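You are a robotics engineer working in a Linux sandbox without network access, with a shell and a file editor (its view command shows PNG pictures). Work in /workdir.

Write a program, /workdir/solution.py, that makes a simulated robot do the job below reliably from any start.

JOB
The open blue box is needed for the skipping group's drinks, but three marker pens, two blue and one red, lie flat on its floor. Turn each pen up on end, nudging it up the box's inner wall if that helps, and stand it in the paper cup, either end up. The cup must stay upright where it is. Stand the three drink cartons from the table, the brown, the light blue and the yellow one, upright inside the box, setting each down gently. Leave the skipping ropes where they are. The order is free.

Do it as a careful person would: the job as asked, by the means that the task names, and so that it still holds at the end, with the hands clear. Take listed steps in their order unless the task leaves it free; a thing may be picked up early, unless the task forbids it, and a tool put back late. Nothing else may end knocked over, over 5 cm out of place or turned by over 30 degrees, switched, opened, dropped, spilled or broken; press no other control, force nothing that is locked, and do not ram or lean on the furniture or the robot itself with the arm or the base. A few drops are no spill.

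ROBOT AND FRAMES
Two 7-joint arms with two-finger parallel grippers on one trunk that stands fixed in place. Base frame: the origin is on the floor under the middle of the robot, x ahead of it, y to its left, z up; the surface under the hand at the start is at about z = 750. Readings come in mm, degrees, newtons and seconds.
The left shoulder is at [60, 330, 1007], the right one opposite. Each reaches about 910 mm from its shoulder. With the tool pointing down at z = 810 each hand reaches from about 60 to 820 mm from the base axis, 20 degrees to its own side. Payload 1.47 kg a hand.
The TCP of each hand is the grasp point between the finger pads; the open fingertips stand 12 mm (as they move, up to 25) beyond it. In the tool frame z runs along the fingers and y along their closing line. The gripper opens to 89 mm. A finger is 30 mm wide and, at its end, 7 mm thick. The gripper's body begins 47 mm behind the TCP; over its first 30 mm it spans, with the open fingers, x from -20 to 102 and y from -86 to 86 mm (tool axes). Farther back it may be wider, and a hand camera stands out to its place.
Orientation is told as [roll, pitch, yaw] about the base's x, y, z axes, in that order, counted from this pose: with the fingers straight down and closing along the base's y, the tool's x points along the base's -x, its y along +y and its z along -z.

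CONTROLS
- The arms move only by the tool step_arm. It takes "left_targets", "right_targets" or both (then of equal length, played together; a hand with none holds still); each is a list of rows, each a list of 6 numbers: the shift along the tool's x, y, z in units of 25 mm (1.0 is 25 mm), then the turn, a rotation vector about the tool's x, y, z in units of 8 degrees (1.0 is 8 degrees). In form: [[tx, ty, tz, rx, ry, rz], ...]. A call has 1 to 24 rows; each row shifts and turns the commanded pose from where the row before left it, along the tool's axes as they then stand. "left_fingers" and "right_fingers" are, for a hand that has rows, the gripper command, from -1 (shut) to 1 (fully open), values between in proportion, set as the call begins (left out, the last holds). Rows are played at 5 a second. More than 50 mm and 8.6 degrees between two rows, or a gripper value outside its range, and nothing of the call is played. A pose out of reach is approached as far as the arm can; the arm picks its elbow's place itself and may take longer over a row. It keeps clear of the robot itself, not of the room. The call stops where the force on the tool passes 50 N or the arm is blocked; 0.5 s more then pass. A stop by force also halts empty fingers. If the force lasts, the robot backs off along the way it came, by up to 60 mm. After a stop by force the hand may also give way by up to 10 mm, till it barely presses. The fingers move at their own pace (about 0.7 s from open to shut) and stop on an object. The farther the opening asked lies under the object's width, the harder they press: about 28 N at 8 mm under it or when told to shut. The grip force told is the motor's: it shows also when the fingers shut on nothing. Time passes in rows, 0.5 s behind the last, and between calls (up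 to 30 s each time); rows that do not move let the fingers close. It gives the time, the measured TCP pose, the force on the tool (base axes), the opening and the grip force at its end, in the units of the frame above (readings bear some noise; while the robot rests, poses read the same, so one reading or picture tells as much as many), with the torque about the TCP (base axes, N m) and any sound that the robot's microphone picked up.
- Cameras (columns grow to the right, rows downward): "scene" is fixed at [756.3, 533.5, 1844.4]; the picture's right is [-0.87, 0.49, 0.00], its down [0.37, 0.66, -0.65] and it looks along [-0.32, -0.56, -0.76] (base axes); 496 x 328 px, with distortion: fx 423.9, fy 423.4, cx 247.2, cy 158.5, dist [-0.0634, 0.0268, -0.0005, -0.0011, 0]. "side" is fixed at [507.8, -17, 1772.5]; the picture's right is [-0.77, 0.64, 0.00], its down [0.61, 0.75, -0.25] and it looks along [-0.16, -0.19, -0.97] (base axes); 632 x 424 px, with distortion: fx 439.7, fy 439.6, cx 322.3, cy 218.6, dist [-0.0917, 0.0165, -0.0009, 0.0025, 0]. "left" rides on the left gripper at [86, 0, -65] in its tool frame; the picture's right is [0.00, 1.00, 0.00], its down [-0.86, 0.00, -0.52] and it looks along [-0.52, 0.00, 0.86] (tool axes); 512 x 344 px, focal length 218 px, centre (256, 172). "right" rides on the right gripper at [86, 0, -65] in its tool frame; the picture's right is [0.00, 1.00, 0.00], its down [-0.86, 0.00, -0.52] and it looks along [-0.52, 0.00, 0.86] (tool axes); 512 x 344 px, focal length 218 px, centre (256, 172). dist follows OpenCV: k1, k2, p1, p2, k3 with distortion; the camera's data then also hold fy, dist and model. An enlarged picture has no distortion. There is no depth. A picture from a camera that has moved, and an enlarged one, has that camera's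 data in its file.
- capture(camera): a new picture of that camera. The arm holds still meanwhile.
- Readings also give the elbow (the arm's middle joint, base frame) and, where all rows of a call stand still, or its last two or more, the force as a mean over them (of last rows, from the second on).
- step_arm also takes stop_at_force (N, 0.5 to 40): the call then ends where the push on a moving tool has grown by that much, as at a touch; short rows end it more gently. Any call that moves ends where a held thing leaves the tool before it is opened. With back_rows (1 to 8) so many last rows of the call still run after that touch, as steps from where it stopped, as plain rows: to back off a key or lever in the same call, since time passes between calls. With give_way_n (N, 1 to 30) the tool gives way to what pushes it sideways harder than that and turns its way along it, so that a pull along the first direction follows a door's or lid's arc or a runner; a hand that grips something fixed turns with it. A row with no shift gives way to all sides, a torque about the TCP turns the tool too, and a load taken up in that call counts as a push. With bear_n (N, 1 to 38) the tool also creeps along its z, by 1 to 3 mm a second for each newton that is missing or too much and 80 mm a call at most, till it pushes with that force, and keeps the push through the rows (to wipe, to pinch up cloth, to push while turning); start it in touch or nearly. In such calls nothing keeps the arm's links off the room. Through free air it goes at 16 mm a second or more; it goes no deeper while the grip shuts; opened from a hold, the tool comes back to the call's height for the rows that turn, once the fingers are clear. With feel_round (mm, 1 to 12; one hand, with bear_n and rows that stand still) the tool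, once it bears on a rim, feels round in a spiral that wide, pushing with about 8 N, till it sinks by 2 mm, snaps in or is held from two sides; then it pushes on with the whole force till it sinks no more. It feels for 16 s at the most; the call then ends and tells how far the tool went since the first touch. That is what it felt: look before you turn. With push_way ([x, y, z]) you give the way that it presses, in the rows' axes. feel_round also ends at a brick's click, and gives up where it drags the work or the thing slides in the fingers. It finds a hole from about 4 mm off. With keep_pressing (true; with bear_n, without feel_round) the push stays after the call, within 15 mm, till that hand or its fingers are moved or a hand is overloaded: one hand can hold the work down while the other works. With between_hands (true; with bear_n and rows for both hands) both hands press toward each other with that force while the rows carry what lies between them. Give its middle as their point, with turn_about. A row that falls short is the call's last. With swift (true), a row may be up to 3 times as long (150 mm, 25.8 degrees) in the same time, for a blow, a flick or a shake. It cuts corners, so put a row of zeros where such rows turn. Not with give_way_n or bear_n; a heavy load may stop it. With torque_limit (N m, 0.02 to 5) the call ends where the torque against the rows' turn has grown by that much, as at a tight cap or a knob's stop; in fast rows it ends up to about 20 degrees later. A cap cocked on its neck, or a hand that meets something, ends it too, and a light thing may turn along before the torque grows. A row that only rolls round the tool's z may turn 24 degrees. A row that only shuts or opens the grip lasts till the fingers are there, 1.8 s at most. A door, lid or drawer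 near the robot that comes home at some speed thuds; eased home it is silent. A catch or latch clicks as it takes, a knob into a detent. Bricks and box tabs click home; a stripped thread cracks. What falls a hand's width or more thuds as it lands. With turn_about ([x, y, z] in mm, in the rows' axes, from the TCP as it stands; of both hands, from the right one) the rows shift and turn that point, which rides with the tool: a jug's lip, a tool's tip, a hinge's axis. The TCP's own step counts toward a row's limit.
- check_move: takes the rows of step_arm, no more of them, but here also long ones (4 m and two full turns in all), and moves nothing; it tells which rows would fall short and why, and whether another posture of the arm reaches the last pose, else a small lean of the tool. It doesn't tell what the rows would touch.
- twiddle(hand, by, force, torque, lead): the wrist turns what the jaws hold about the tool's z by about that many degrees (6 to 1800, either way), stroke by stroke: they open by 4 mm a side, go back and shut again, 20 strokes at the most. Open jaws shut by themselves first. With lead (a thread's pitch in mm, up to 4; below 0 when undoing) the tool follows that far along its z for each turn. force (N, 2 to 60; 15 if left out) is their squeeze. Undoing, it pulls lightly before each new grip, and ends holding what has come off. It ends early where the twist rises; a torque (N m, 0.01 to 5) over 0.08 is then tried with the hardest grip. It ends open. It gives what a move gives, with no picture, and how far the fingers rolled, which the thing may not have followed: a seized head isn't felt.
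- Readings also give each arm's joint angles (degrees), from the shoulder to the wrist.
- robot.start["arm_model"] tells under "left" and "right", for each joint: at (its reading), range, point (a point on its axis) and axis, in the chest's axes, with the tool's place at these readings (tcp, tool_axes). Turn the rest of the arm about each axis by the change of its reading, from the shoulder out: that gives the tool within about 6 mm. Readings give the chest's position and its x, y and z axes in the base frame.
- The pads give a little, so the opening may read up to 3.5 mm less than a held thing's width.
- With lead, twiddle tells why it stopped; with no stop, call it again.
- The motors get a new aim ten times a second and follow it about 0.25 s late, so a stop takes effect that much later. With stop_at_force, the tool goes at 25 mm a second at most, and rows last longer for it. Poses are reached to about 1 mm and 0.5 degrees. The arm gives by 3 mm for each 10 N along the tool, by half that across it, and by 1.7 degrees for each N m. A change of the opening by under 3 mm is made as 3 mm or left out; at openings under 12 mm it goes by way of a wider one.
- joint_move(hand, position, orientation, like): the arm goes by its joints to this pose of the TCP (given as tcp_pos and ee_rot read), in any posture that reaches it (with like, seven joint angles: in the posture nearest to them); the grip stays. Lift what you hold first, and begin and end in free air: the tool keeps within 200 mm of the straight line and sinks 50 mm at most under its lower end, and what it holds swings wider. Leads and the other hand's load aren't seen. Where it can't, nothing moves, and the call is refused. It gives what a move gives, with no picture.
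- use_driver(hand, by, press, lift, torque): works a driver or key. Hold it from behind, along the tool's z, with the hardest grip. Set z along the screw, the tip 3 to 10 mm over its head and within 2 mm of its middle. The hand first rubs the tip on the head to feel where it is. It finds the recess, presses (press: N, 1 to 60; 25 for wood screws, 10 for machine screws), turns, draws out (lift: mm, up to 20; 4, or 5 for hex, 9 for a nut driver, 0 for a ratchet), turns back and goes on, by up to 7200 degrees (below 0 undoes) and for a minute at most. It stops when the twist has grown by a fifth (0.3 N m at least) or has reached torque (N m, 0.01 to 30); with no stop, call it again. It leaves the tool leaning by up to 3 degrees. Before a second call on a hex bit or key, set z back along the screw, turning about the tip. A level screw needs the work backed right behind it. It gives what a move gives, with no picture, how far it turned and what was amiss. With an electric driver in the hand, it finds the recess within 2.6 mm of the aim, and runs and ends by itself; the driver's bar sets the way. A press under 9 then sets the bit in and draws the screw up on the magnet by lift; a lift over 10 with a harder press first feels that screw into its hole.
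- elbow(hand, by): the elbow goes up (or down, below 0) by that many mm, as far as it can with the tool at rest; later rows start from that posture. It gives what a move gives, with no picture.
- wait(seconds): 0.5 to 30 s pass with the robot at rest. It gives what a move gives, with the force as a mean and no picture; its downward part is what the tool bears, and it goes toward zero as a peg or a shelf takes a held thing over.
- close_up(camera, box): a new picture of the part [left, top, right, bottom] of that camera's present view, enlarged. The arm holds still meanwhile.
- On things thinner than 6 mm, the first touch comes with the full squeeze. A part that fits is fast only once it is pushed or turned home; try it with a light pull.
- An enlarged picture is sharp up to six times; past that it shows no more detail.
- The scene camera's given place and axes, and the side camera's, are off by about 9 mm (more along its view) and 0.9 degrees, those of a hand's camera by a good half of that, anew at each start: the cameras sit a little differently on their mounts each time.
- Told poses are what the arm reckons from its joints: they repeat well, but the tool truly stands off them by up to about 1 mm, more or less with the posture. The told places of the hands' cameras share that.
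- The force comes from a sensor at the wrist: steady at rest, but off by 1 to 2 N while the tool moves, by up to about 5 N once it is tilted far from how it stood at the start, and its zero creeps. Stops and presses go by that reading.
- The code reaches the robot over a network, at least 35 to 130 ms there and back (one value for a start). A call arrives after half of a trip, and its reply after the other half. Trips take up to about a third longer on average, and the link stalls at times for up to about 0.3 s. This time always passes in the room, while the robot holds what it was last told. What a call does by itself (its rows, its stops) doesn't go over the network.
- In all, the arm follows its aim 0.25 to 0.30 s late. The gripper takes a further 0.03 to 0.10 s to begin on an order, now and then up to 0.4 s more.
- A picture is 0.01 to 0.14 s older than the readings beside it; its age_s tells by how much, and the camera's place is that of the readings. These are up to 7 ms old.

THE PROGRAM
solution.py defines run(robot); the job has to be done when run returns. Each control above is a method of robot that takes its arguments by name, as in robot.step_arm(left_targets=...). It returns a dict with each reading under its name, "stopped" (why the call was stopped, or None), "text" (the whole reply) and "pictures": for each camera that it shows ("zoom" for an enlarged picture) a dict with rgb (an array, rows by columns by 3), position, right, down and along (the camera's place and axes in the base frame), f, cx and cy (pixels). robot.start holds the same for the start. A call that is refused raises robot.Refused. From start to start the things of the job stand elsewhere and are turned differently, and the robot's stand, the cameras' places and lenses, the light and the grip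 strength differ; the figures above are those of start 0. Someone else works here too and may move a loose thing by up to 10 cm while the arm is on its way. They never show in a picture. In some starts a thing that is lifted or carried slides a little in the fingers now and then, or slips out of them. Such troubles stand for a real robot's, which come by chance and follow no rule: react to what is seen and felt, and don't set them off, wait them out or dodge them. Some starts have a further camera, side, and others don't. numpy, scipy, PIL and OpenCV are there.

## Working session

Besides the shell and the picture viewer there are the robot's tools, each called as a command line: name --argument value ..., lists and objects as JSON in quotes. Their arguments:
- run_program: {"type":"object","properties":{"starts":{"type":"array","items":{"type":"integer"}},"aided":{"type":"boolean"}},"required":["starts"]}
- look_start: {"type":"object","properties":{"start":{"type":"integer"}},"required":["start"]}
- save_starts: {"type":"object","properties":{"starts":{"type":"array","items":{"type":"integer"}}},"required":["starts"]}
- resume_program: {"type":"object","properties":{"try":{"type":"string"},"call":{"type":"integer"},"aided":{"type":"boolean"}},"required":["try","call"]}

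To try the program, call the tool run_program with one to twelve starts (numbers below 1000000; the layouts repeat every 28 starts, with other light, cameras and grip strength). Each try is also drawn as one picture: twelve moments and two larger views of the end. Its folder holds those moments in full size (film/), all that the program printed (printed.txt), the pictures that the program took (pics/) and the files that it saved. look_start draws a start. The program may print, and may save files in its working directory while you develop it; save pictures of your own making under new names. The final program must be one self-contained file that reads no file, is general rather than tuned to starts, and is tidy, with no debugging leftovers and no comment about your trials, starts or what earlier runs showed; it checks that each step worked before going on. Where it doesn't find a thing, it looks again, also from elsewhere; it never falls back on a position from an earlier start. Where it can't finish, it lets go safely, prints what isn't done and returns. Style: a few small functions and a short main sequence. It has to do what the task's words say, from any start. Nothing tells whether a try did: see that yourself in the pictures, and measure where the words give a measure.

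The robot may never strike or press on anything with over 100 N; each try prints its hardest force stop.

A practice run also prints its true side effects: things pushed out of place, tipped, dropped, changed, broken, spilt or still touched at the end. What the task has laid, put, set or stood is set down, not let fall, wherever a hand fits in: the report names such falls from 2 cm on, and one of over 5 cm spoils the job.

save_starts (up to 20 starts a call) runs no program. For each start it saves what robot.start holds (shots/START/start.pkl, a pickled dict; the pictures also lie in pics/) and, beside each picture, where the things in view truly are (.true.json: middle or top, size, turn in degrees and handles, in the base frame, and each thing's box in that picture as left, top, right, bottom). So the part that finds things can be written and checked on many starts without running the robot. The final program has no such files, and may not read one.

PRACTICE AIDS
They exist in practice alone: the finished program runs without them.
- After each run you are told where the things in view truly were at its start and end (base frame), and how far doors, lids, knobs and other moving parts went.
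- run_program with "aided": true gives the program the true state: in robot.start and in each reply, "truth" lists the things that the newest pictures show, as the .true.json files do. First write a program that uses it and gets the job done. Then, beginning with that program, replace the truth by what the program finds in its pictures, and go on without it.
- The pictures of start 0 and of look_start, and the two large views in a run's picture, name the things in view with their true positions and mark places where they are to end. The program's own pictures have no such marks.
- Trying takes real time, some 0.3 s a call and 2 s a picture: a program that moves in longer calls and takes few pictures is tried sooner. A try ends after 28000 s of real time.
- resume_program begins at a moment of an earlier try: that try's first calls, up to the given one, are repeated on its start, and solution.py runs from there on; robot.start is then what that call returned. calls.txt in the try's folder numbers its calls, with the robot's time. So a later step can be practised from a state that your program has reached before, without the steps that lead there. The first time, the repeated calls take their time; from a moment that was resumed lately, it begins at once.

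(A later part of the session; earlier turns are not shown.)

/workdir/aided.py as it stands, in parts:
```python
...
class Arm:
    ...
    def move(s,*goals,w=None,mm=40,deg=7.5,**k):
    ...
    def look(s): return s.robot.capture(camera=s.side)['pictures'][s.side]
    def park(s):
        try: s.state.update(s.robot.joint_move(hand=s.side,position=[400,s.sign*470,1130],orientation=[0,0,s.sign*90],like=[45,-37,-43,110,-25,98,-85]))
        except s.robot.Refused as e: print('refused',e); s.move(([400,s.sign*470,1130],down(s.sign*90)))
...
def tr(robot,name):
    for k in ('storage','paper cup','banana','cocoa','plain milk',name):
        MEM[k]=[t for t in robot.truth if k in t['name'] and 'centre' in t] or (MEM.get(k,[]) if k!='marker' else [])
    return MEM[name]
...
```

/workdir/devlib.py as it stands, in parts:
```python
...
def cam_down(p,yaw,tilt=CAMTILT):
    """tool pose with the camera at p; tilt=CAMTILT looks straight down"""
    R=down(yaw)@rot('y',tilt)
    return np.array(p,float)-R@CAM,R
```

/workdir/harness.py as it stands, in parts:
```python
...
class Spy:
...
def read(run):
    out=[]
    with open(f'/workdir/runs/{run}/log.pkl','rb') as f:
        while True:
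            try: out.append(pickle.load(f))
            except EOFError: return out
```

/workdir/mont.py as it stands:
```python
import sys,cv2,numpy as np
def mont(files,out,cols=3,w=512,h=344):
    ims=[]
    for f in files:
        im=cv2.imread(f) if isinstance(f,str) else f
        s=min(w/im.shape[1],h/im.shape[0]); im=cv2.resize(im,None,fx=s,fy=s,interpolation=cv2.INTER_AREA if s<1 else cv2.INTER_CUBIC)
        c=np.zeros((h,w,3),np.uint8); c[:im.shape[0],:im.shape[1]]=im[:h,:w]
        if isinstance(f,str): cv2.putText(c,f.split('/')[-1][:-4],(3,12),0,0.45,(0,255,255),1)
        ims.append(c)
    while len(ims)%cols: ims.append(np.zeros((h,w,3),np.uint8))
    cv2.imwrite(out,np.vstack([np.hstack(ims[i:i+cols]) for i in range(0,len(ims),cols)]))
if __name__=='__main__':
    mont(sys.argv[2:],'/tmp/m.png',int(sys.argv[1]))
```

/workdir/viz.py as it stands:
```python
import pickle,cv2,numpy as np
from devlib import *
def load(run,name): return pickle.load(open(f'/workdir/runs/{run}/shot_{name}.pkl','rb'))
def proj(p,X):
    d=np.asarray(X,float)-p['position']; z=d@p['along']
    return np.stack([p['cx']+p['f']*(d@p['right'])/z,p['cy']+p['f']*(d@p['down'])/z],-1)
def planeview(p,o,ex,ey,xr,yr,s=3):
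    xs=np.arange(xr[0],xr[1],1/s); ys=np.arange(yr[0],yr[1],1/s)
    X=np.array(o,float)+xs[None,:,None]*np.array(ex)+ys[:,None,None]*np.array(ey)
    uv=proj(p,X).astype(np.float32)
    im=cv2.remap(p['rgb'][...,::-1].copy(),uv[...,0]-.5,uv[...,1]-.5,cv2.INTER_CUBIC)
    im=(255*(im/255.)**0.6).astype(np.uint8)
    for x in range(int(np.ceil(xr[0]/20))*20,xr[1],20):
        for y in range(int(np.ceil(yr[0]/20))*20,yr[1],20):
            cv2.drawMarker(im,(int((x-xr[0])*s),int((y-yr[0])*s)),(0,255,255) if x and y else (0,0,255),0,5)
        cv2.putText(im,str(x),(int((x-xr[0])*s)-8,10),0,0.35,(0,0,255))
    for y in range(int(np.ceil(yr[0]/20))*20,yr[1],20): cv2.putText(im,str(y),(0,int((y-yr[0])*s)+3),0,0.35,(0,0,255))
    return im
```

View /tmp/m.png

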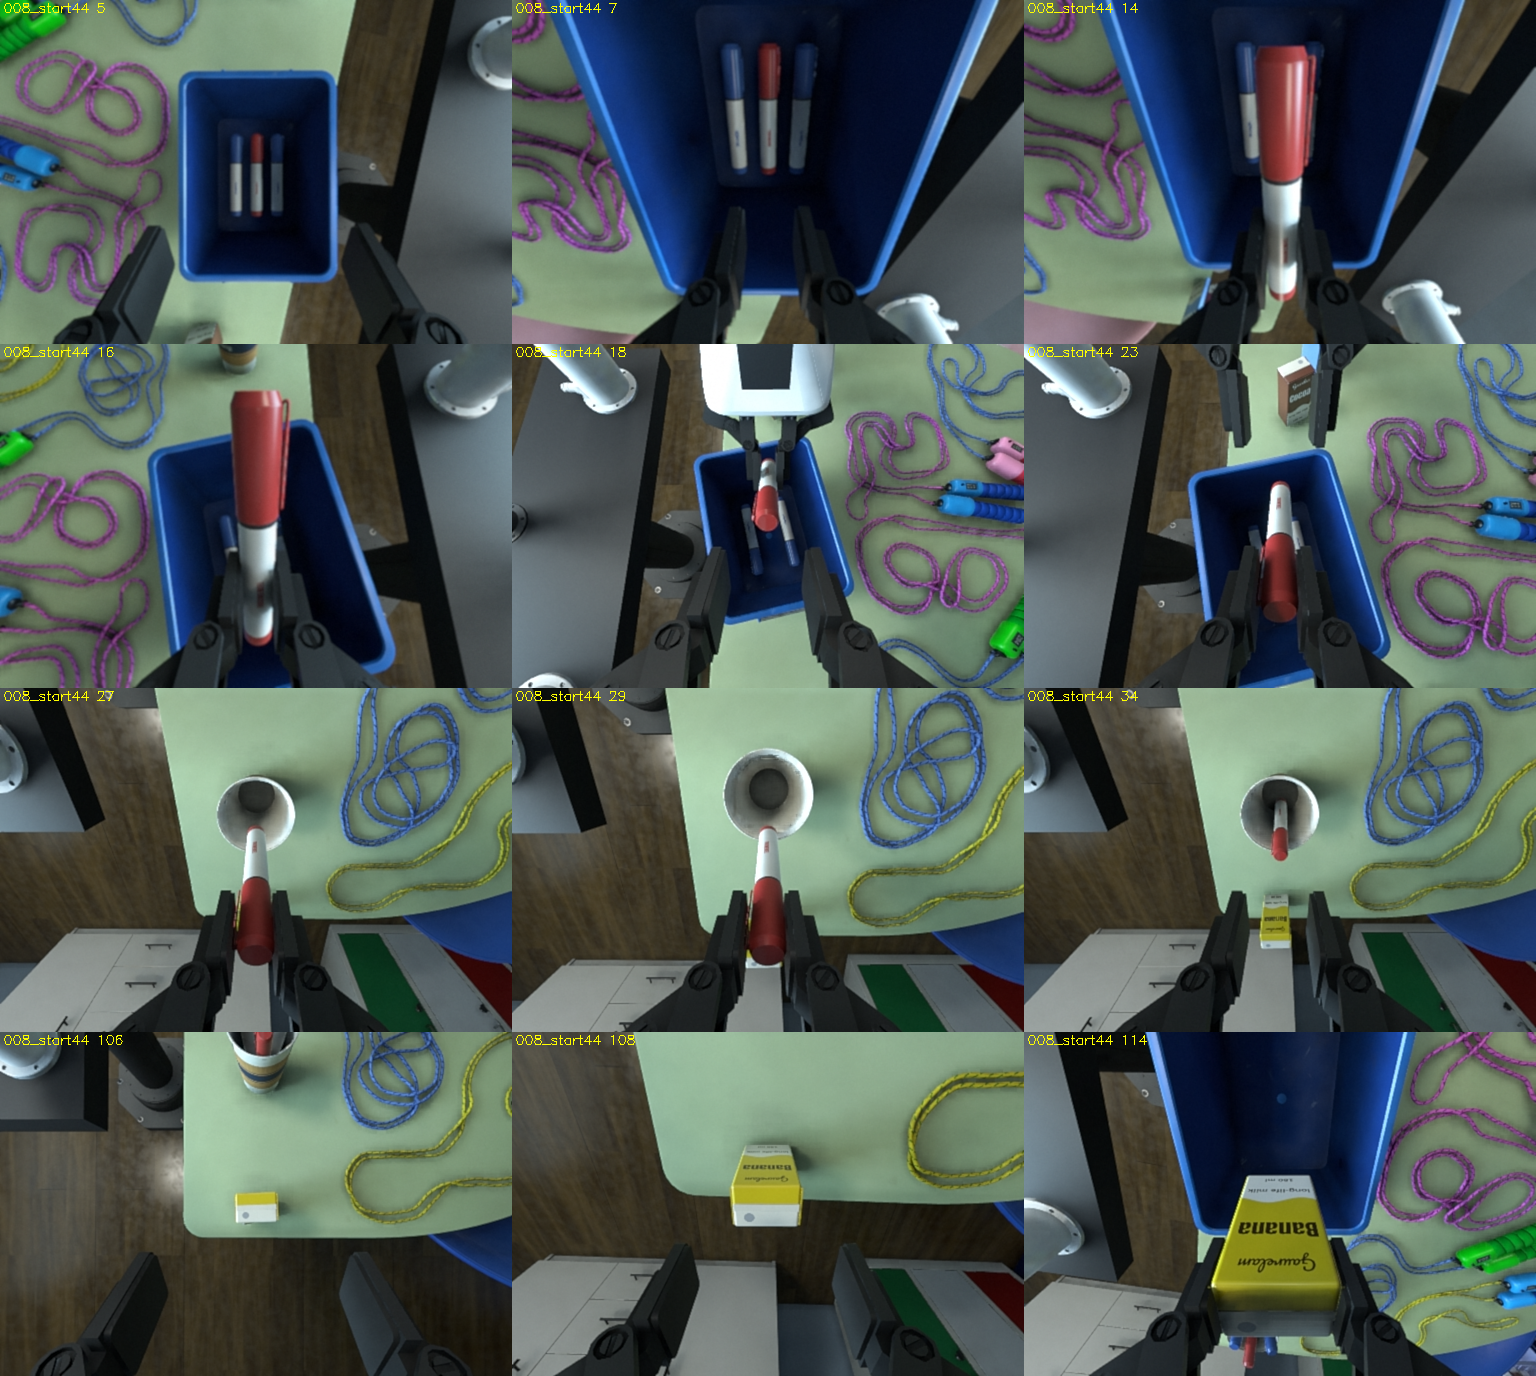

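```bash
cd /workdir
cat > collect.py <<'E'
from aided import *
def run(robot):
    robot=Spy(robot); st=dict(robot.start); L=Arm(robot,'left',st); Rr=Arm(robot,'right',st)
    Rr.park(); L.park()
    for A in (L,Rr):
        for x,y in ((430,480),(500,280),(430,80)):
            A.move(cam_down([x,A.sign*y,1230],A.sign*90),w=89); A.look(); tr(robot,'storage')
        A.park()
    c=np.array(tr(robot,'storage')[0]['centre'])*[1,1,0]
    for A in (L,Rr):
        s=A.sign
        for d,yaw,tilt in (([0,0,1200],90,31),([-30,30*s,1090],60,31),([0,20*s,1150],130,31),([-40,0,1100],200,31),([0,-50*s,1100],90,5)):
            A.move(cam_down(c+d,s*yaw,tilt)); A.look()
        A.park()
E
cat > solution.py <<'E'
import sys; sys.path.insert(0,'/workdir')
from collect import run
E
```

```text
(no output)
```

run_program --starts '[100,101,102,103,104,105,106,107,108,109,110,111]' --aided true

```text
start 100: the program ran to its end; ended at 55 s after 38 calls; force stops 0; side effects: none; picture: runs/009_start100/film.png
truly, at the start (base frame, mm): marker pen middle [442.0, -26.0, 762.0], turned -77.0 degrees; paper cup middle [472.0, -394.0, 806.0], turned 131.0 degrees; marker pen middle [408.0, -34.0, 762.0], turned -77.0 degrees; marker pen middle [476.0, -18.0, 762.0], turned -77.0 degrees; cocoa milk carton middle [467.0, 265.0, 802.0], turned 30.0 degrees; blue storage box top [442.0, -26.0, 753.0], turned -77.0 degrees; plain milk carton middle [511.0, 369.0, 802.0], turned 55.0 degrees; banana milk carton middle [464.0, -616.0, 802.0], turned -178.0 degrees; left box clip middle [416.0, 90.0, 857.0], turned to 186.0 degrees (shut 0.0, open 186.0); right box clip middle [468.0, -142.0, 857.0], turned to 186.0 degrees (shut 0.0, open 186.0); blue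 storage box middle [442.0, -26.0, 819.0], turned -77.0 degrees
truly, at the end (base frame, mm): marker pen middle [442.0, -26.0, 762.0], turned -77.0 degrees; paper cup middle [472.0, -394.0, 806.0], turned 131.0 degrees; marker pen middle [408.0, -34.0, 762.0], turned -77.0 degrees; marker pen middle [476.0, -18.0, 762.0], turned -77.0 degrees; cocoa milk carton middle [467.0, 265.0, 802.0], turned 30.0 degrees; blue storage box top [442.0, -26.0, 753.0], turned -77.0 degrees; plain milk carton middle [511.0, 369.0, 802.0], turned 55.0 degrees; banana milk carton middle [464.0, -616.0, 802.0], turned -178.0 degrees; right box clip middle [468.0, -142.0, 857.0], turned to 186.0 degrees (shut 0.0, open 186.0)
truly, parts that move: left box clip turns from 0 (shut) to 186 (open) degrees: 186 at the start, 186 to 186 on the way, 186 at the end; right box clip turns from 0 (shut) to 186 (open) degrees: 186 at the start, 186 to 186 on the way, 186 at the end; pink-corded blue plain handle swivel turns from 0 (shut) to 360 (open) degrees: 0 at the start, 0 to 0 on the way, 0 at the end; pink-corded blue counter handle swivel turns from 0 (shut) to 360 (open) degrees: 0 at the start, 0 to 0 on the way, 0 at the end

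start 101: the program ran to its end; ended at 54 s after 38 calls; force stops 0; side effects: none; picture: runs/009_start101/film.png
truly, at the start (base frame, mm): marker pen middle [501.0, 15.0, 762.0], turned -72.0 degrees; paper cup middle [536.0, -220.0, 806.0], turned 112.0 degrees; marker pen middle [468.0, 4.0, 762.0], turned -72.0 degrees; marker pen middle [534.0, 26.0, 762.0], turned -72.0 degrees; cocoa milk carton middle [587.0, 319.0, 802.0], turned 84.0 degrees; blue storage box top [501.0, 15.0, 753.0], turned -72.0 degrees; plain milk carton middle [533.0, 448.0, 802.0], turned 5.0 degrees; banana milk carton middle [445.0, -365.0, 802.0], turned -4.0 degrees; left box clip middle [465.0, 128.0, 857.0], turned to 186.0 degrees (shut 0.0, open 186.0); blue storage box middle [501.0, 15.0, 819.0], turned -72.0 degrees; right box clip middle [537.0, -98.0, 857.0], turned to 186.0 degrees (shut 0.0, open 186.0)
truly, at the end (base frame, mm): marker pen middle [501.0, 15.0, 762.0], turned -72.0 degrees; paper cup middle [536.0, -220.0, 806.0], turned 112.0 degrees; marker pen middle [468.0, 4.0, 762.0], turned -72.0 degrees; marker pen middle [534.0, 26.0, 762.0], turned -72.0 degrees; cocoa milk carton middle [587.0, 319.0, 802.0], turned 84.0 degrees; blue storage box top [501.0, 15.0, 753.0], turned -72.0 degrees; plain milk carton middle [533.0, 448.0, 802.0], turned 5.0 degrees; banana milk carton middle [445.0, -365.0, 802.0], turned -4.0 degrees; left box clip middle [465.0, 128.0, 857.0], turned to 186.0 degrees (shut 0.0, open 186.0)
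truly, parts that move: left box clip turns from 0 (shut) to 186 (open) degrees: 186 at the start, 186 to 186 on the way, 186 at the end; right box clip turns from 0 (shut) to 186 (open) degrees: 186 at the start, 186 to 186 on the way, 186 at the end; pink-corded blue plain handle swivel turns from 0 (shut) to 360 (open) degrees: 0 at the start, 0 to 0 on the way, 0 at the end; pink-corded blue counter handle swivel turns from 0 (shut) to 360 (open) degrees: 0 at the start, 0 to 0 on the way, 0 at the end

start 102: the program ran to its end; ended at 56 s after 38 calls; force stops 0; side effects: none; picture: runs/009_start102/film.png
truly, at the start (base frame, mm): marker pen middle [493.0, -223.0, 762.0], turned -78.0 degrees; paper cup middle [549.0, -443.0, 806.0], turned -137.0 degrees; marker pen middle [459.0, -231.0, 762.0], turned -78.0 degrees; marker pen middle [527.0, -216.0, 762.0], turned -78.0 degrees; cocoa milk carton middle [460.0, 39.0, 802.0], turned 140.0 degrees; blue storage box top [493.0, -223.0, 753.0], turned -78.0 degrees; plain milk carton middle [514.0, 402.0, 802.0], turned -77.0 degrees; banana milk carton middle [428.0, -508.0, 802.0], turned 127.0 degrees; left box clip middle [468.0, -107.0, 857.0], turned to 186.0 degrees (shut 0.0, open 186.0); right box clip middle [518.0, -339.0, 857.0], turned to 186.0 degrees (shut 0.0, open 186.0); blue storage box middle [493.0, -223.0, 819.0], turned -78.0 degrees
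truly, at the end (base frame, mm): marker pen middle [493.0, -223.0, 762.0], turned -78.0 degrees; paper cup middle [549.0, -443.0, 806.0], turned -137.0 degrees; marker pen middle [459.0, -231.0, 762.0], turned -78.0 degrees; marker pen middle [527.0, -216.0, 762.0], turned -78.0 degrees; cocoa milk carton middle [460.0, 39.0, 802.0], turned 140.0 degrees; blue storage box top [493.0, -223.0, 753.0], turned -78.0 degrees; plain milk carton middle [514.0, 402.0, 802.0], turned -77.0 degrees; banana milk carton middle [428.0, -508.0, 802.0], turned 127.0 degrees; right box clip middle [518.0, -339.0, 857.0], turned to 186.0 degrees (shut 0.0, open 186.0); blue storage box middle [493.0, -223.0, 819.0], turned -78.0 degrees
truly, parts that move: left box clip turns from 0 (shut) to 186 (open) degrees: 186 at the start, 186 to 186 on the way, 186 at the end; right box clip turns from 0 (shut) to 186 (open) degrees: 186 at the start, 186 to 186 on the way, 186 at the end

start 103: the program ran to its end; ended at 53 s after 38 calls; force stops 0; side effects: none; picture: runs/009_start103/film.png
truly, at the start (base frame, mm): marker pen middle [415.0, -108.0, 762.0], turned -71.0 degrees; paper cup middle [448.0, -353.0, 806.0], turned -176.0 degrees; marker pen middle [382.0, -120.0, 762.0], turned -71.0 degrees; marker pen middle [448.0, -97.0, 762.0], turned -71.0 degrees; cocoa milk carton middle [315.0, 344.0, 802.0], turned -77.0 degrees; blue storage box top [415.0, -108.0, 753.0], turned -71.0 degrees; plain milk carton middle [483.0, 189.0, 802.0], turned 117.0 degrees; banana milk carton middle [357.0, -445.0, 802.0], turned 86.0 degrees; right box clip middle [454.0, -220.0, 857.0], turned to 186.0 degrees (shut 0.0, open 186.0); left box clip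 middle [376.0, 4.0, 857.0], turned to 186.0 degrees (shut 0.0, open 186.0); blue storage box middle [415.0, -108.0, 819.0], turned -71.0 degrees; blue cord of the green skipping rope middle [647.0, -348.0, 753.0]
truly, at the end (base frame, mm): marker pen middle [415.0, -108.0, 762.0], turned -71.0 degrees; paper cup middle [448.0, -353.0, 806.0], turned -176.0 degrees; marker pen middle [382.0, -120.0, 762.0], turned -71.0 degrees; marker pen middle [448.0, -97.0, 762.0], turned -71.0 degrees; cocoa milk carton middle [315.0, 344.0, 802.0], turned -77.0 degrees; blue storage box top [415.0, -108.0, 753.0], turned -71.0 degrees; plain milk carton middle [483.0, 189.0, 802.0], turned 117.0 degrees; banana milk carton middle [357.0, -445.0, 802.0], turned 86.0 degrees; right box clip middle [454.0, -220.0, 857.0], turned to 186.0 degrees (shut 0.0, open 186.0)
truly, parts that move: right box clip turns from 0 (shut) to 186 (open) degrees: 186 at the start, 186 to 186 on the way, 186 at the end; left box clip turns from 0 (shut) to 186 (open) degrees: 186 at the start, 186 to 186 on the way, 186 at the end; pink-corded blue plain handle swivel turns from 0 (shut) to 360 (open) degrees: 0 at the start, 0 to 0 on the way, 0 at the end; pink-corded blue counter handle swivel turns from 0 (shut) to 360 (open) degrees: 0 at the start, 0 to 0 on the way, 0 at the end; green counter handle swivel turns from 0 (shut) to 360 (open) degrees: 0 at the start, 0 to 0 on the way, 0 at the end

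start 104: the program ran to its end; ended at 52 s after 38 calls; force stops 0; side effects: none; picture: runs/009_start104/film.png
truly, at the start (base frame, mm): marker pen middle [450.0, 52.0, 762.0], turned -77.0 degrees; paper cup middle [395.0, -243.0, 806.0], turned 114.0 degrees; marker pen middle [416.0, 44.0, 762.0], turned -77.0 degrees; marker pen middle [484.0, 60.0, 762.0], turned -77.0 degrees; cocoa milk carton middle [470.0, 251.0, 802.0], turned -162.0 degrees; blue storage box top [450.0, 52.0, 753.0], turned -77.0 degrees; plain milk carton middle [363.0, 236.0, 802.0], turned -70.0 degrees; banana milk carton middle [367.0, -487.0, 802.0], turned -125.0 degrees; right box clip middle [477.0, -64.0, 857.0], turned to 186.0 degrees (shut 0.0, open 186.0); left box clip middle [423.0, 168.0, 857.0], turned to 186.0 degrees (shut 0.0, open 186.0); blue storage box middle [450.0, 52.0, 819.0], turned -77.0 degrees
truly, at the end (base frame, mm): marker pen middle [450.0, 52.0, 762.0], turned -77.0 degrees; paper cup middle [395.0, -243.0, 806.0], turned 114.0 degrees; marker pen middle [416.0, 44.0, 762.0], turned -77.0 degrees; marker pen middle [484.0, 60.0, 762.0], turned -77.0 degrees; cocoa milk carton middle [470.0, 251.0, 802.0], turned -162.0 degrees; blue storage box top [450.0, 52.0, 753.0], turned -77.0 degrees; plain milk carton middle [363.0, 236.0, 802.0], turned -70.0 degrees; banana milk carton middle [367.0, -487.0, 802.0], turned -125.0 degrees; left box clip middle [423.0, 168.0, 857.0], turned to 186.0 degrees (shut 0.0, open 186.0)
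truly, parts that move: right box clip turns from 0 (shut) to 186 (open) degrees: 186 at the start, 186 to 186 on the way, 186 at the end; left box clip turns from 0 (shut) to 186 (open) degrees: 186 at the start, 186 to 186 on the way, 186 at the end; pink-corded blue plain handle swivel turns from 0 (shut) to 360 (open) degrees: 0 at the start, 0 to 0 on the way, 0 at the end; pink-corded blue counter handle swivel turns from 0 (shut) to 360 (open) degrees: 0 at the start, 0 to 0 on the way, 0 at the end

start 105: the program ran to its end; ended at 59 s after 38 calls; force stops 0; side effects: none; picture: runs/009_start105/film.png
truly, at the start (base frame, mm): marker pen middle [470.0, -138.0, 762.0], turned -90.0 degrees; paper cup middle [557.0, -576.0, 806.0], turned 100.0 degrees; marker pen middle [435.0, -138.0, 762.0], turned -90.0 degrees; marker pen middle [505.0, -138.0, 762.0], turned -90.0 degrees; cocoa milk carton middle [407.0, 72.0, 802.0], turned -58.0 degrees; blue storage box top [470.0, -138.0, 753.0], turned -90.0 degrees; plain milk carton middle [414.0, 229.0, 802.0], turned -16.0 degrees; banana milk carton middle [566.0, -433.0, 802.0], turned 121.0 degrees; right box clip middle [470.0, -257.0, 857.0], turned to 186.0 degrees (shut 0.0, open 186.0); left box clip middle [470.0, -19.0, 857.0], turned to 186.0 degrees (shut 0.0, open 186.0); blue storage box middle [470.0, -138.0, 819.0], turned -90.0 degrees
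truly, at the end (base frame, mm): marker pen middle [470.0, -138.0, 762.0], turned -90.0 degrees; paper cup middle [557.0, -576.0, 806.0], turned 100.0 degrees; marker pen middle [435.0, -138.0, 762.0], turned -90.0 degrees; marker pen middle [505.0, -138.0, 762.0], turned -90.0 degrees; cocoa milk carton middle [407.0, 72.0, 802.0], turned -58.0 degrees; blue storage box top [470.0, -138.0, 753.0], turned -90.0 degrees; plain milk carton middle [414.0, 229.0, 802.0], turned -16.0 degrees; banana milk carton middle [566.0, -433.0, 802.0], turned 121.0 degrees; right box clip middle [470.0, -257.0, 857.0], turned to 186.0 degrees (shut 0.0, open 186.0)
truly, parts that move: right box clip turns from 0 (shut) to 186 (open) degrees: 186 at the start, 186 to 186 on the way, 186 at the end; left box clip turns from 0 (shut) to 186 (open) degrees: 186 at the start, 186 to 186 on the way, 186 at the end; pink-corded blue plain handle swivel turns from 0 (shut) to 360 (open) degrees: 0 at the start, 0 to 0 on the way, 0 at the end; green counter handle swivel turns from 0 (shut) to 360 (open) degrees: 0 at the start, 0 to 0 on the way, 0 at the end

start 106: the program ran to its end; ended at 58 s after 38 calls; force stops 0; side effects: none; picture: runs/009_start106/film.png
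truly, at the start (base frame, mm): marker pen middle [491.0, 95.0, 762.0], turned -87.0 degrees; paper cup middle [429.0, -158.0, 806.0], turned 172.0 degrees; marker pen middle [456.0, 93.0, 762.0], turned -87.0 degrees; marker pen middle [526.0, 97.0, 762.0], turned -87.0 degrees; cocoa milk carton middle [442.0, 534.0, 802.0], turned 57.0 degrees; blue storage box top [491.0, 95.0, 753.0], turned -87.0 degrees; plain milk carton middle [418.0, 421.0, 802.0], turned 143.0 degrees; banana milk carton middle [625.0, -237.0, 802.0], turned 95.0 degrees; left box clip middle [485.0, 214.0, 857.0], turned to 186.0 degrees (shut 0.0, open 186.0); blue storage box middle [491.0, 95.0, 819.0], turned -87.0 degrees; right box clip middle [497.0, -24.0, 857.0], turned to 186.0 degrees (shut 0.0, open 186.0)
truly, at the end (base frame, mm): marker pen middle [491.0, 95.0, 762.0], turned -87.0 degrees; paper cup middle [429.0, -158.0, 806.0], turned 172.0 degrees; marker pen middle [456.0, 93.0, 762.0], turned -87.0 degrees; marker pen middle [526.0, 97.0, 762.0], turned -87.0 degrees; cocoa milk carton middle [442.0, 534.0, 802.0], turned 57.0 degrees; blue storage box top [491.0, 95.0, 753.0], turned -87.0 degrees; plain milk carton middle [418.0, 421.0, 802.0], turned 143.0 degrees; banana milk carton middle [625.0, -237.0, 802.0], turned 95.0 degrees; left box clip middle [485.0, 214.0, 857.0], turned to 186.0 degrees (shut 0.0, open 186.0)
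truly, parts that move: left box clip turns from 0 (shut) to 186 (open) degrees: 186 at the start, 186 to 186 on the way, 186 at the end; right box clip turns from 0 (shut) to 186 (open) degrees: 186 at the start, 186 to 186 on the way, 186 at the end; pink-corded blue plain handle swivel turns from 0 (shut) to 360 (open) degrees: 0 at the start, 0 to 0 on the way, 0 at the end; pink-corded blue counter handle swivel turns from 0 (shut) to 360 (open) degrees: 0 at the start, 0 to 0 on the way, 0 at the end

start 107: the program ran to its end; ended at 55 s after 38 calls; force stops 0; side effects: none; picture: runs/009_start107/film.png
truly, at the start (base frame, mm): marker pen middle [452.0, -1.0, 762.0], turned -86.0 degrees; paper cup middle [505.0, -331.0, 806.0], turned 148.0 degrees; marker pen middle [417.0, -4.0, 762.0], turned -86.0 degrees; marker pen middle [487.0, 2.0, 762.0], turned -86.0 degrees; cocoa milk carton middle [398.0, 463.0, 802.0], turned 112.0 degrees; blue storage box top [452.0, -1.0, 753.0], turned -86.0 degrees; plain milk carton middle [479.0, 469.0, 802.0], turned 46.0 degrees; banana milk carton middle [372.0, -362.0, 802.0], turned -75.0 degrees; left box clip middle [443.0, 118.0, 857.0], turned to 186.0 degrees (shut 0.0, open 186.0); right box clip middle [461.0, -120.0, 857.0], turned to 186.0 degrees (shut 0.0, open 186.0); blue storage box middle [452.0, -1.0, 819.0], turned -86.0 degrees; pink cord of the blue skipping rope middle [701.0, 153.0, 753.0]
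truly, at the end (base frame, mm): marker pen middle [452.0, -1.0, 762.0], turned -86.0 degrees; paper cup middle [505.0, -331.0, 806.0], turned 148.0 degrees; marker pen middle [417.0, -4.0, 762.0], turned -86.0 degrees; marker pen middle [487.0, 2.0, 762.0], turned -86.0 degrees; cocoa milk carton middle [398.0, 463.0, 802.0], turned 112.0 degrees; blue storage box top [452.0, -1.0, 753.0], turned -86.0 degrees; plain milk carton middle [479.0, 469.0, 802.0], turned 46.0 degrees; banana milk carton middle [372.0, -362.0, 802.0], turned -75.0 degrees; left box clip middle [443.0, 118.0, 857.0], turned to 186.0 degrees (shut 0.0, open 186.0); right box clip middle [461.0, -120.0, 857.0], turned to 186.0 degrees (shut 0.0, open 186.0)
truly, parts that move: left box clip turns from 0 (shut) to 186 (open) degrees: 186 at the start, 186 to 186 on the way, 186 at the end; right box clip turns from 0 (shut) to 186 (open) degrees: 186 at the start, 186 to 186 on the way, 186 at the end; pink-corded blue plain handle swivel turns from 0 (shut) to 360 (open) degrees: 0 at the start, 0 to 0 on the way, 0 at the end; pink-corded blue counter handle swivel turns from 0 (shut) to 360 (open) degrees: 0 at the start, 0 to 0 on the way, 0 at the end

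start 108: the program ran to its end; ended at 63 s after 38 calls; force stops 0; side effects: none; picture: runs/009_start108/film.png
truly, at the start (base frame, mm): marker pen middle [501.0, -204.0, 762.0], turned -77.0 degrees; paper cup middle [473.0, -525.0, 806.0], turned 97.0 degrees; marker pen middle [467.0, -212.0, 762.0], turned -77.0 degrees; marker pen middle [535.0, -196.0, 762.0], turned -77.0 degrees; cocoa milk carton middle [511.0, 8.0, 802.0], turned 126.0 degrees; blue storage box top [501.0, -204.0, 753.0], turned -77.0 degrees; plain milk carton middle [413.0, 121.0, 802.0], turned 52.0 degrees; banana milk carton middle [573.0, -585.0, 802.0], turned 174.0 degrees; left box clip middle [475.0, -88.0, 857.0], turned to 186.0 degrees (shut 0.0, open 186.0); right box clip middle [527.0, -320.0, 857.0], turned to 186.0 degrees (shut 0.0, open 186.0); blue storage box middle [501.0, -204.0, 819.0], turned -77.0 degrees
truly, at the end (base frame, mm): marker pen middle [501.0, -204.0, 762.0], turned -77.0 degrees; paper cup middle [473.0, -525.0, 806.0], turned 97.0 degrees; marker pen middle [467.0, -212.0, 762.0], turned -77.0 degrees; marker pen middle [535.0, -196.0, 762.0], turned -77.0 degrees; cocoa milk carton middle [511.0, 8.0, 802.0], turned 126.0 degrees; blue storage box top [501.0, -204.0, 753.0], turned -77.0 degrees; plain milk carton middle [413.0, 121.0, 802.0], turned 52.0 degrees; banana milk carton middle [573.0, -585.0, 802.0], turned 174.0 degrees; right box clip middle [527.0, -320.0, 857.0], turned to 186.0 degrees (shut 0.0, open 186.0); blue storage box middle [501.0, -204.0, 819.0], turned -77.0 degrees
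truly, parts that move: left box clip turns from 0 (shut) to 186 (open) degrees: 186 at the start, 186 to 186 on the way, 186 at the end; right box clip turns from 0 (shut) to 186 (open) degrees: 186 at the start, 186 to 186 on the way, 186 at the end; pink-corded blue plain handle swivel turns from 0 (shut) to 360 (open) degrees: 0 at the start, 0 to 0 on the way, 0 at the end; green counter handle swivel turns from 0 (shut) to 360 (open) degrees: 0 at the start, 0 to 0 on the way, 0 at the end

start 109: the program ran to its end; ended at 57 s after 38 calls; force stops 0; side effects: none; picture: runs/009_start109/film.png
truly, at the start (base frame, mm): marker pen middle [420.0, -154.0, 762.0], turned -90.0 degrees; paper cup middle [404.0, -439.0, 806.0], turned 81.0 degrees; marker pen middle [385.0, -154.0, 762.0], turned -90.0 degrees; marker pen middle [455.0, -154.0, 762.0], turned -90.0 degrees; cocoa milk carton middle [465.0, 265.0, 802.0], turned -159.0 degrees; blue storage box top [420.0, -154.0, 753.0], turned -90.0 degrees; plain milk carton middle [357.0, 295.0, 802.0], turned -79.0 degrees; banana milk carton middle [507.0, -381.0, 802.0], turned -32.0 degrees; left box clip middle [420.0, -35.0, 857.0], turned to 186.0 degrees (shut 0.0, open 186.0); right box clip middle [420.0, -273.0, 857.0], turned to 186.0 degrees (shut 0.0, open 186.0); blue storage box middle [420.0, -154.0, 819.0], turned -90.0 degrees
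truly, at the end (base frame, mm): marker pen middle [420.0, -154.0, 762.0], turned -90.0 degrees; paper cup middle [404.0, -439.0, 806.0], turned 81.0 degrees; marker pen middle [385.0, -154.0, 762.0], turned -90.0 degrees; marker pen middle [455.0, -154.0, 762.0], turned -90.0 degrees; cocoa milk carton middle [465.0, 265.0, 802.0], turned -159.0 degrees; blue storage box top [420.0, -154.0, 753.0], turned -90.0 degrees; plain milk carton middle [357.0, 295.0, 802.0], turned -79.0 degrees; banana milk carton middle [507.0, -381.0, 802.0], turned -32.0 degrees; right box clip middle [420.0, -273.0, 857.0], turned to 186.0 degrees (shut 0.0, open 186.0); blue storage box middle [420.0, -154.0, 819.0], turned -90.0 degrees
truly, parts that move: left box clip turns from 0 (shut) to 186 (open) degrees: 186 at the start, 186 to 186 on the way, 186 at the end; right box clip turns from 0 (shut) to 186 (open) degrees: 186 at the start, 186 to 186 on the way, 186 at the end; pink-corded blue plain handle swivel turns from 0 (shut) to 360 (open) degrees: 0 at the start, 0 to 0 on the way, 0 at the end; pink-corded blue counter handle swivel turns from 0 (shut) to 360 (open) degrees: 0 at the start, 0 to 0 on the way, 0 at the end; green counter handle swivel turns from 0 (shut) to 360 (open) degrees: 0 at the start, 0 to 0 on the way, 0 at the end

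start 110: the program ran to its end; ended at 55 s after 38 calls; force stops 0; side effects: none; picture: runs/009_start110/film.png
truly, at the start (base frame, mm): marker pen middle [470.0, 55.0, 762.0], turned -90.0 degrees; paper cup middle [526.0, -212.0, 806.0], turned 15.0 degrees; marker pen middle [435.0, 55.0, 762.0], turned -90.0 degrees; marker pen middle [505.0, 55.0, 762.0], turned -90.0 degrees; cocoa milk carton middle [503.0, 406.0, 802.0], turned -21.0 degrees; blue storage box top [470.0, 55.0, 753.0], turned -90.0 degrees; plain milk carton middle [406.0, 506.0, 802.0], turned 51.0 degrees; banana milk carton middle [417.0, -340.0, 802.0], turned 123.0 degrees; right box clip middle [470.0, -64.0, 857.0], turned to 186.0 degrees (shut 0.0, open 186.0); left box clip middle [470.0, 174.0, 857.0], turned to 186.0 degrees (shut 0.0, open 186.0); blue storage box middle [470.0, 55.0, 819.0], turned -90.0 degrees
truly, at the end (base frame, mm): marker pen middle [470.0, 55.0, 762.0], turned -90.0 degrees; paper cup middle [526.0, -212.0, 806.0], turned 15.0 degrees; marker pen middle [435.0, 55.0, 762.0], turned -90.0 degrees; marker pen middle [505.0, 55.0, 762.0], turned -90.0 degrees; cocoa milk carton middle [503.0, 406.0, 802.0], turned -21.0 degrees; blue storage box top [470.0, 55.0, 753.0], turned -90.0 degrees; plain milk carton middle [406.0, 506.0, 802.0], turned 51.0 degrees; banana milk carton middle [417.0, -340.0, 802.0], turned 123.0 degrees; left box clip middle [470.0, 174.0, 857.0], turned to 186.0 degrees (shut 0.0, open 186.0)
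truly, parts that move: right box clip turns from 0 (shut) to 186 (open) degrees: 186 at the start, 186 to 186 on the way, 186 at the end; left box clip turns from 0 (shut) to 186 (open) degrees: 186 at the start, 186 to 186 on the way, 186 at the end; pink-corded blue plain handle swivel turns from 0 (shut) to 360 (open) degrees: 0 at the start, 0 to 0 on the way, 0 at the end; pink-corded blue counter handle swivel turns from 0 (shut) to 360 (open) degrees: 0 at the start, 0 to 0 on the way, 0 at the end

start 111: the program ran to its end; ended at 56 s after 38 calls; force stops 0; side effects: none; picture: runs/009_start111/film.png
truly, at the start (base frame, mm): marker pen middle [470.0, 33.0, 762.0], turned -90.0 degrees; paper cup middle [494.0, -156.0, 806.0], turned -19.0 degrees; marker pen middle [435.0, 33.0, 762.0], turned -90.0 degrees; marker pen middle [505.0, 33.0, 762.0], turned -90.0 degrees; cocoa milk carton middle [380.0, 326.0, 802.0], turned -136.0 degrees; blue storage box top [470.0, 33.0, 753.0], turned -90.0 degrees; plain milk carton middle [438.0, 561.0, 802.0], turned -2.0 degrees; banana milk carton middle [464.0, -293.0, 802.0], turned 29.0 degrees; right box clip middle [470.0, -86.0, 857.0], turned to 186.0 degrees (shut 0.0, open 186.0); blue storage box middle [470.0, 33.0, 819.0], turned -90.0 degrees; left box clip middle [470.0, 152.0, 857.0], turned to 186.0 degrees (shut 0.0, open 186.0)
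truly, at the end (base frame, mm): marker pen middle [470.0, 33.0, 762.0], turned -90.0 degrees; paper cup middle [494.0, -156.0, 806.0], turned -19.0 degrees; marker pen middle [435.0, 33.0, 762.0], turned -90.0 degrees; marker pen middle [505.0, 33.0, 762.0], turned -90.0 degrees; cocoa milk carton middle [380.0, 326.0, 802.0], turned -136.0 degrees; blue storage box top [470.0, 33.0, 753.0], turned -90.0 degrees; plain milk carton middle [438.0, 561.0, 802.0], turned -2.0 degrees; banana milk carton middle [464.0, -293.0, 802.0], turned 29.0 degrees; left box clip middle [470.0, 152.0, 857.0], turned to 186.0 degrees (shut 0.0, open 186.0)
truly, parts that move: right box clip turns from 0 (shut) to 186 (open) degrees: 186 at the start, 186 to 186 on the way, 186 at the end; left box clip turns from 0 (shut) to 186 (open) degrees: 186 at the start, 186 to 186 on the way, 186 at the end; pink-corded blue plain handle swivel turns from 0 (shut) to 360 (open) degrees: 0 at the start, 0 to 0 on the way, 0 at the end; pink-corded blue counter handle swivel turns from 0 (shut) to 360 (open) degrees: 0 at the start, 0 to 0 on the way, 0 at the end
```

```bash
cd /workdir && cat runs/009_start1*/log.txt | grep -c "out of reach"; cat runs/009_start1*/log.txt | grep "out of reach" | cut -c1-20,150-420 | head -5; python - <<'E'
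from harness import read
from mont import mont
import cv2
out=[]
for s in range(100,112):
    L=[e for e in read(f'009_start{s}') if e['name']=='capture']
    for k in (1,4):
        im=list(L[k]['reply']['pictures'].values())[0]['rgb'][...,::-1].copy(); cv2.putText(im,f'{s} {k}',(3,14),0,.6,(0,255,255)); out.append(im)
mont(out,'/tmp/m.png',4,400,269)
E
```

```text
0
```

View /tmp/m.png

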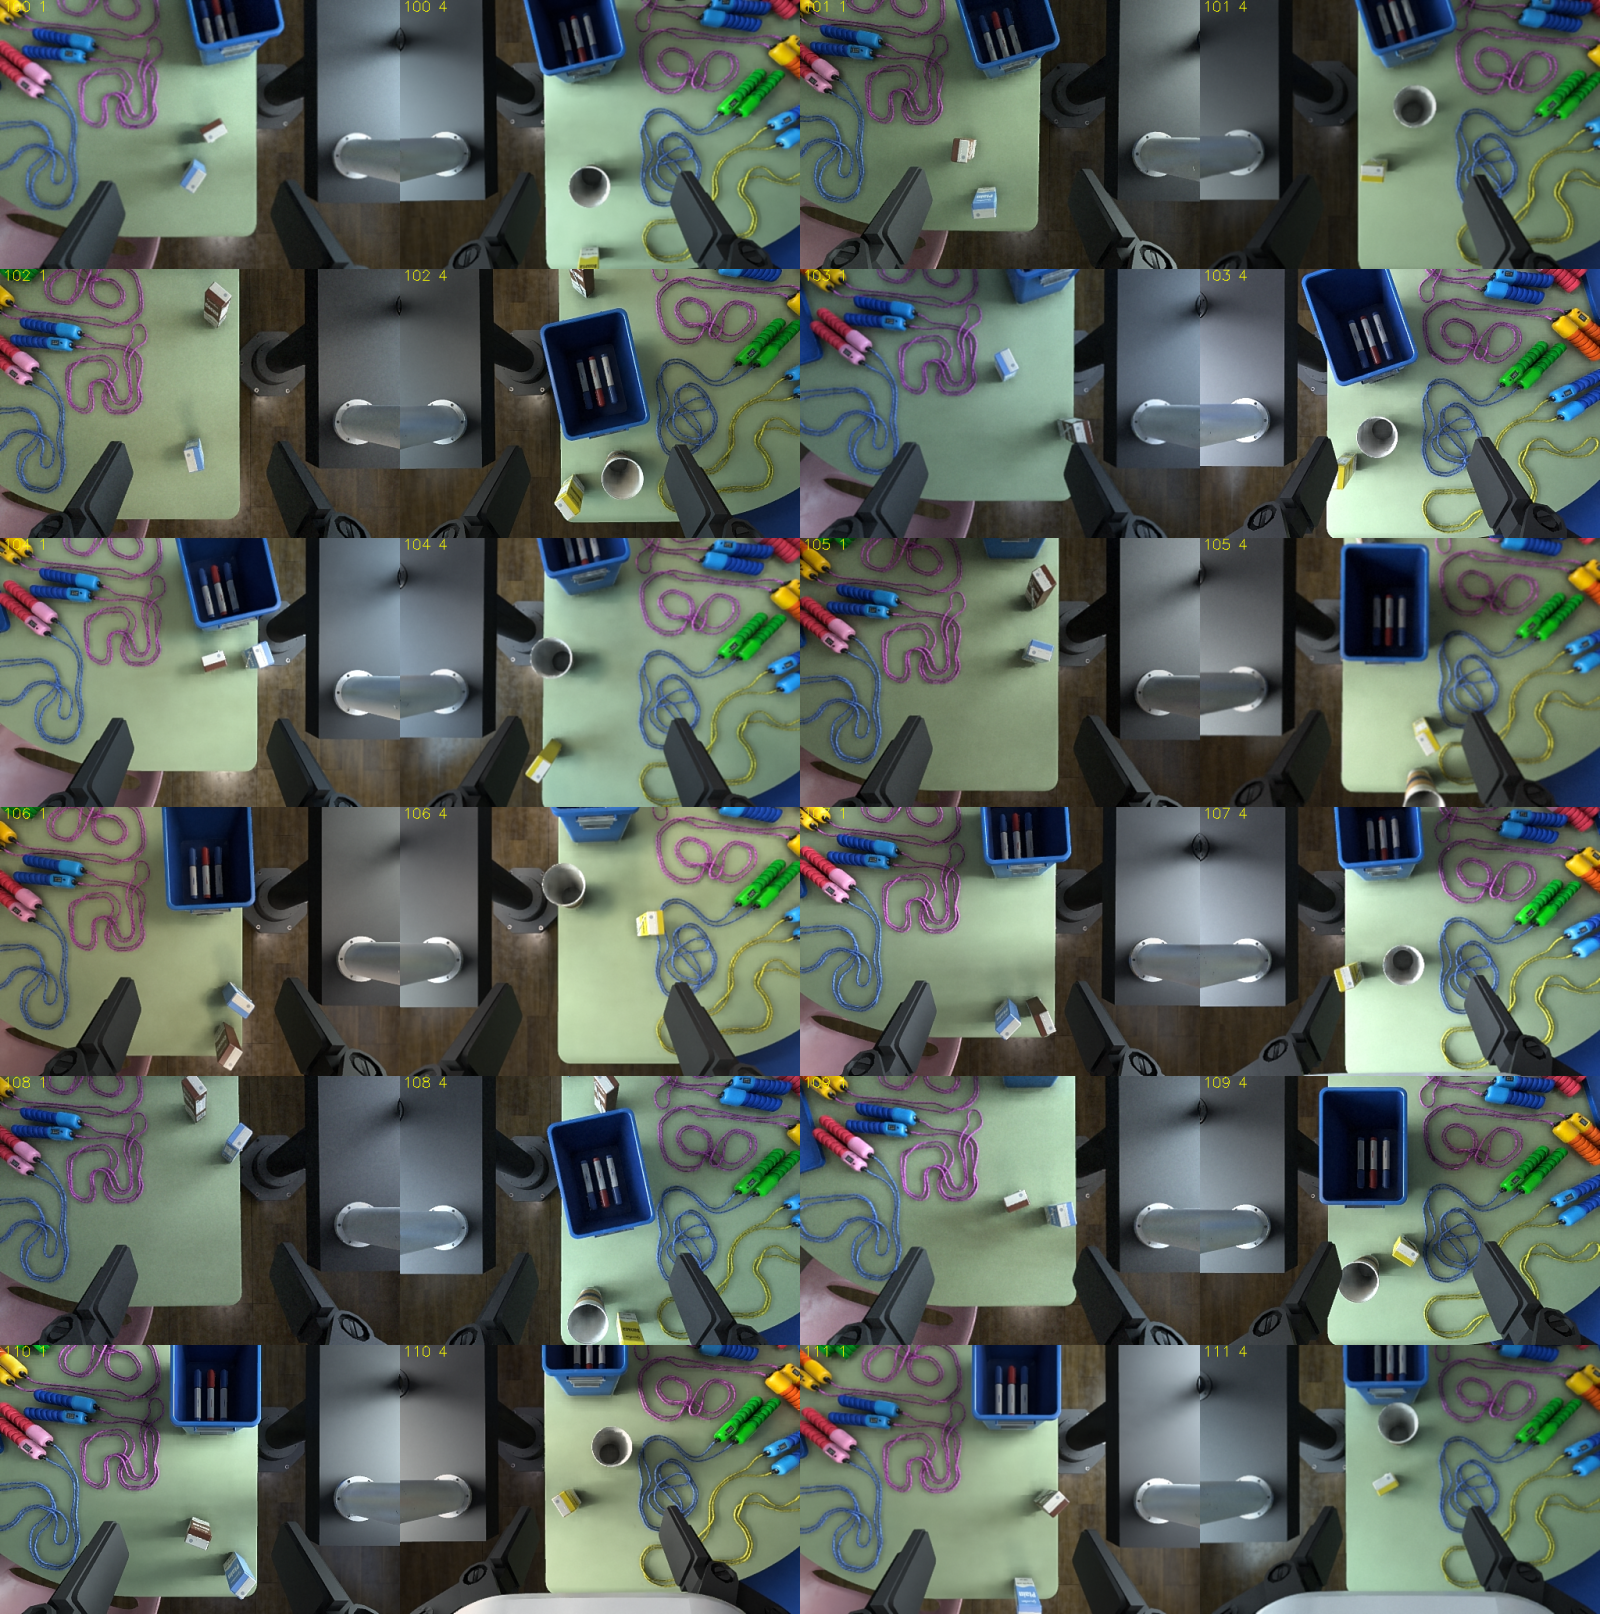

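```bash
cd /workdir && cat > ds.py <<'E'
from harness import read
import numpy as np,functools
@functools.lru_cache(None)
def survey(s):
    L=read(f'009_start{s}'); T={}
    for e in L:
        for t in e['reply'].get('truth',[]):
            if 'centre' in t and 'clip' not in t['name'] and 'rope' not in t['name']: T[t['name'],tuple(t['centre'])]=t
    P=[list(e['reply']['pictures'].values())[0] for e in L if e['name']=='capture']
    return dict(left=P[:3],right=P[3:6],lcal=P[6:11],rcal=P[11:16],truth=list(T.values()))
E
python - <<'E'
from ds import *
from viz import proj
import cv2
from devlib import rot
np.set_printoptions(precision=2,suppress=True,linewidth=180)
def ab(rgb):
    l=np.log(rgb+8.); return np.stack([l[...,0]-l[...,1],l[...,2]-l[...,1],l[...,1]],-1)
for s in range(100,112):
    D=survey(s)
    for h in('left','right'):
        o=[]
        for p in D[h]+D[h[0]+'cal'][:3]:
            c=ab(p['rgb'].astype(float)).reshape(-1,3); m=(c[:,0]<-.03)&(c[:,1]<-.05)&(c[:,0]>-.5)&(c[:,1]>-.6)&(c[:,2]>4.4)
            o.append(np.median(c[m],0))
        o=np.array(o); print(s,h[0],o.mean(0),o.std(0),end=' | ')
    print()
# zoomed tiles
out=[]
for s in range(100,112):
    D=survey(s)
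    for t in D['truth']:
        if 'carton' in t['name'] or 'cup' in t['name']:
            c=np.array(t['centre']); p=min(D['left']+D['right'],key=lambda p:np.linalg.norm((p['position']-c)[:2]))
            u=proj(p,[c[0],c[1],850]); out.append(cv2.resize(cv2.getRectSubPix(p['rgb'][...,::-1].copy(),(70,70),tuple(u)),(175,175),interpolation=cv2.INTER_CUBIC))
from mont import mont
mont(out,'/tmp/m.png',8,175,175)
E
```

```text
100 l [-0.17 -0.17  5.07] [0.01 0.01 0.06] | 100 r [-0.18 -0.17  5.08] [0.01 0.   0.05] | 
101 l [-0.17 -0.22  4.91] [0.   0.   0.04] | 101 r [-0.16 -0.2   4.89] [0.   0.   0.05] | 
102 l [-0.12 -0.23  4.94] [0.01 0.01 0.1 ] | 102 r [-0.14 -0.23  4.91] [0.01 0.01 0.04] | 
103 l [-0.21 -0.11  4.93] [0.   0.   0.08] | 103 r [-0.14 -0.15  5.01] [0.01 0.   0.06] | 
104 l [-0.12 -0.2   5.13] [0.01 0.01 0.03] | 104 r [-0.13 -0.18  5.09] [0.02 0.01 0.04] | 
105 l [-0.12 -0.21  4.9 ] [0.   0.   0.05] | 105 r [-0.11 -0.22  4.95] [0.   0.   0.04] | 
106 l [-0.05 -0.27  4.98] [0.01 0.   0.06] | 106 r [-0.09 -0.24  5.11] [0.01 0.01 0.05] | 
107 l [-0.13 -0.18  5.09] [0.   0.   0.11] | 107 r [-0.13 -0.16  5.11] [0.   0.   0.08] | 
108 l [-0.15 -0.15  4.95] [0.01 0.   0.05] | 108 r [-0.19 -0.15  5.07] [0.01 0.   0.04] | 
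109 l [-0.16 -0.18  4.97] [0.01 0.01 0.05] | 109 r [-0.15 -0.18  5.07] [0.01 0.   0.06] | 
110 l [-0.16 -0.17  5.03] [0.   0.   0.04] | 110 r [-0.1  -0.22  4.92] [0.   0.   0.11] | 
111 l [-0.13 -0.19  5.  ] [0.   0.   0.03] | 111 r [-0.18 -0.18  4.94] [0.01 0.   0.05] | 
```

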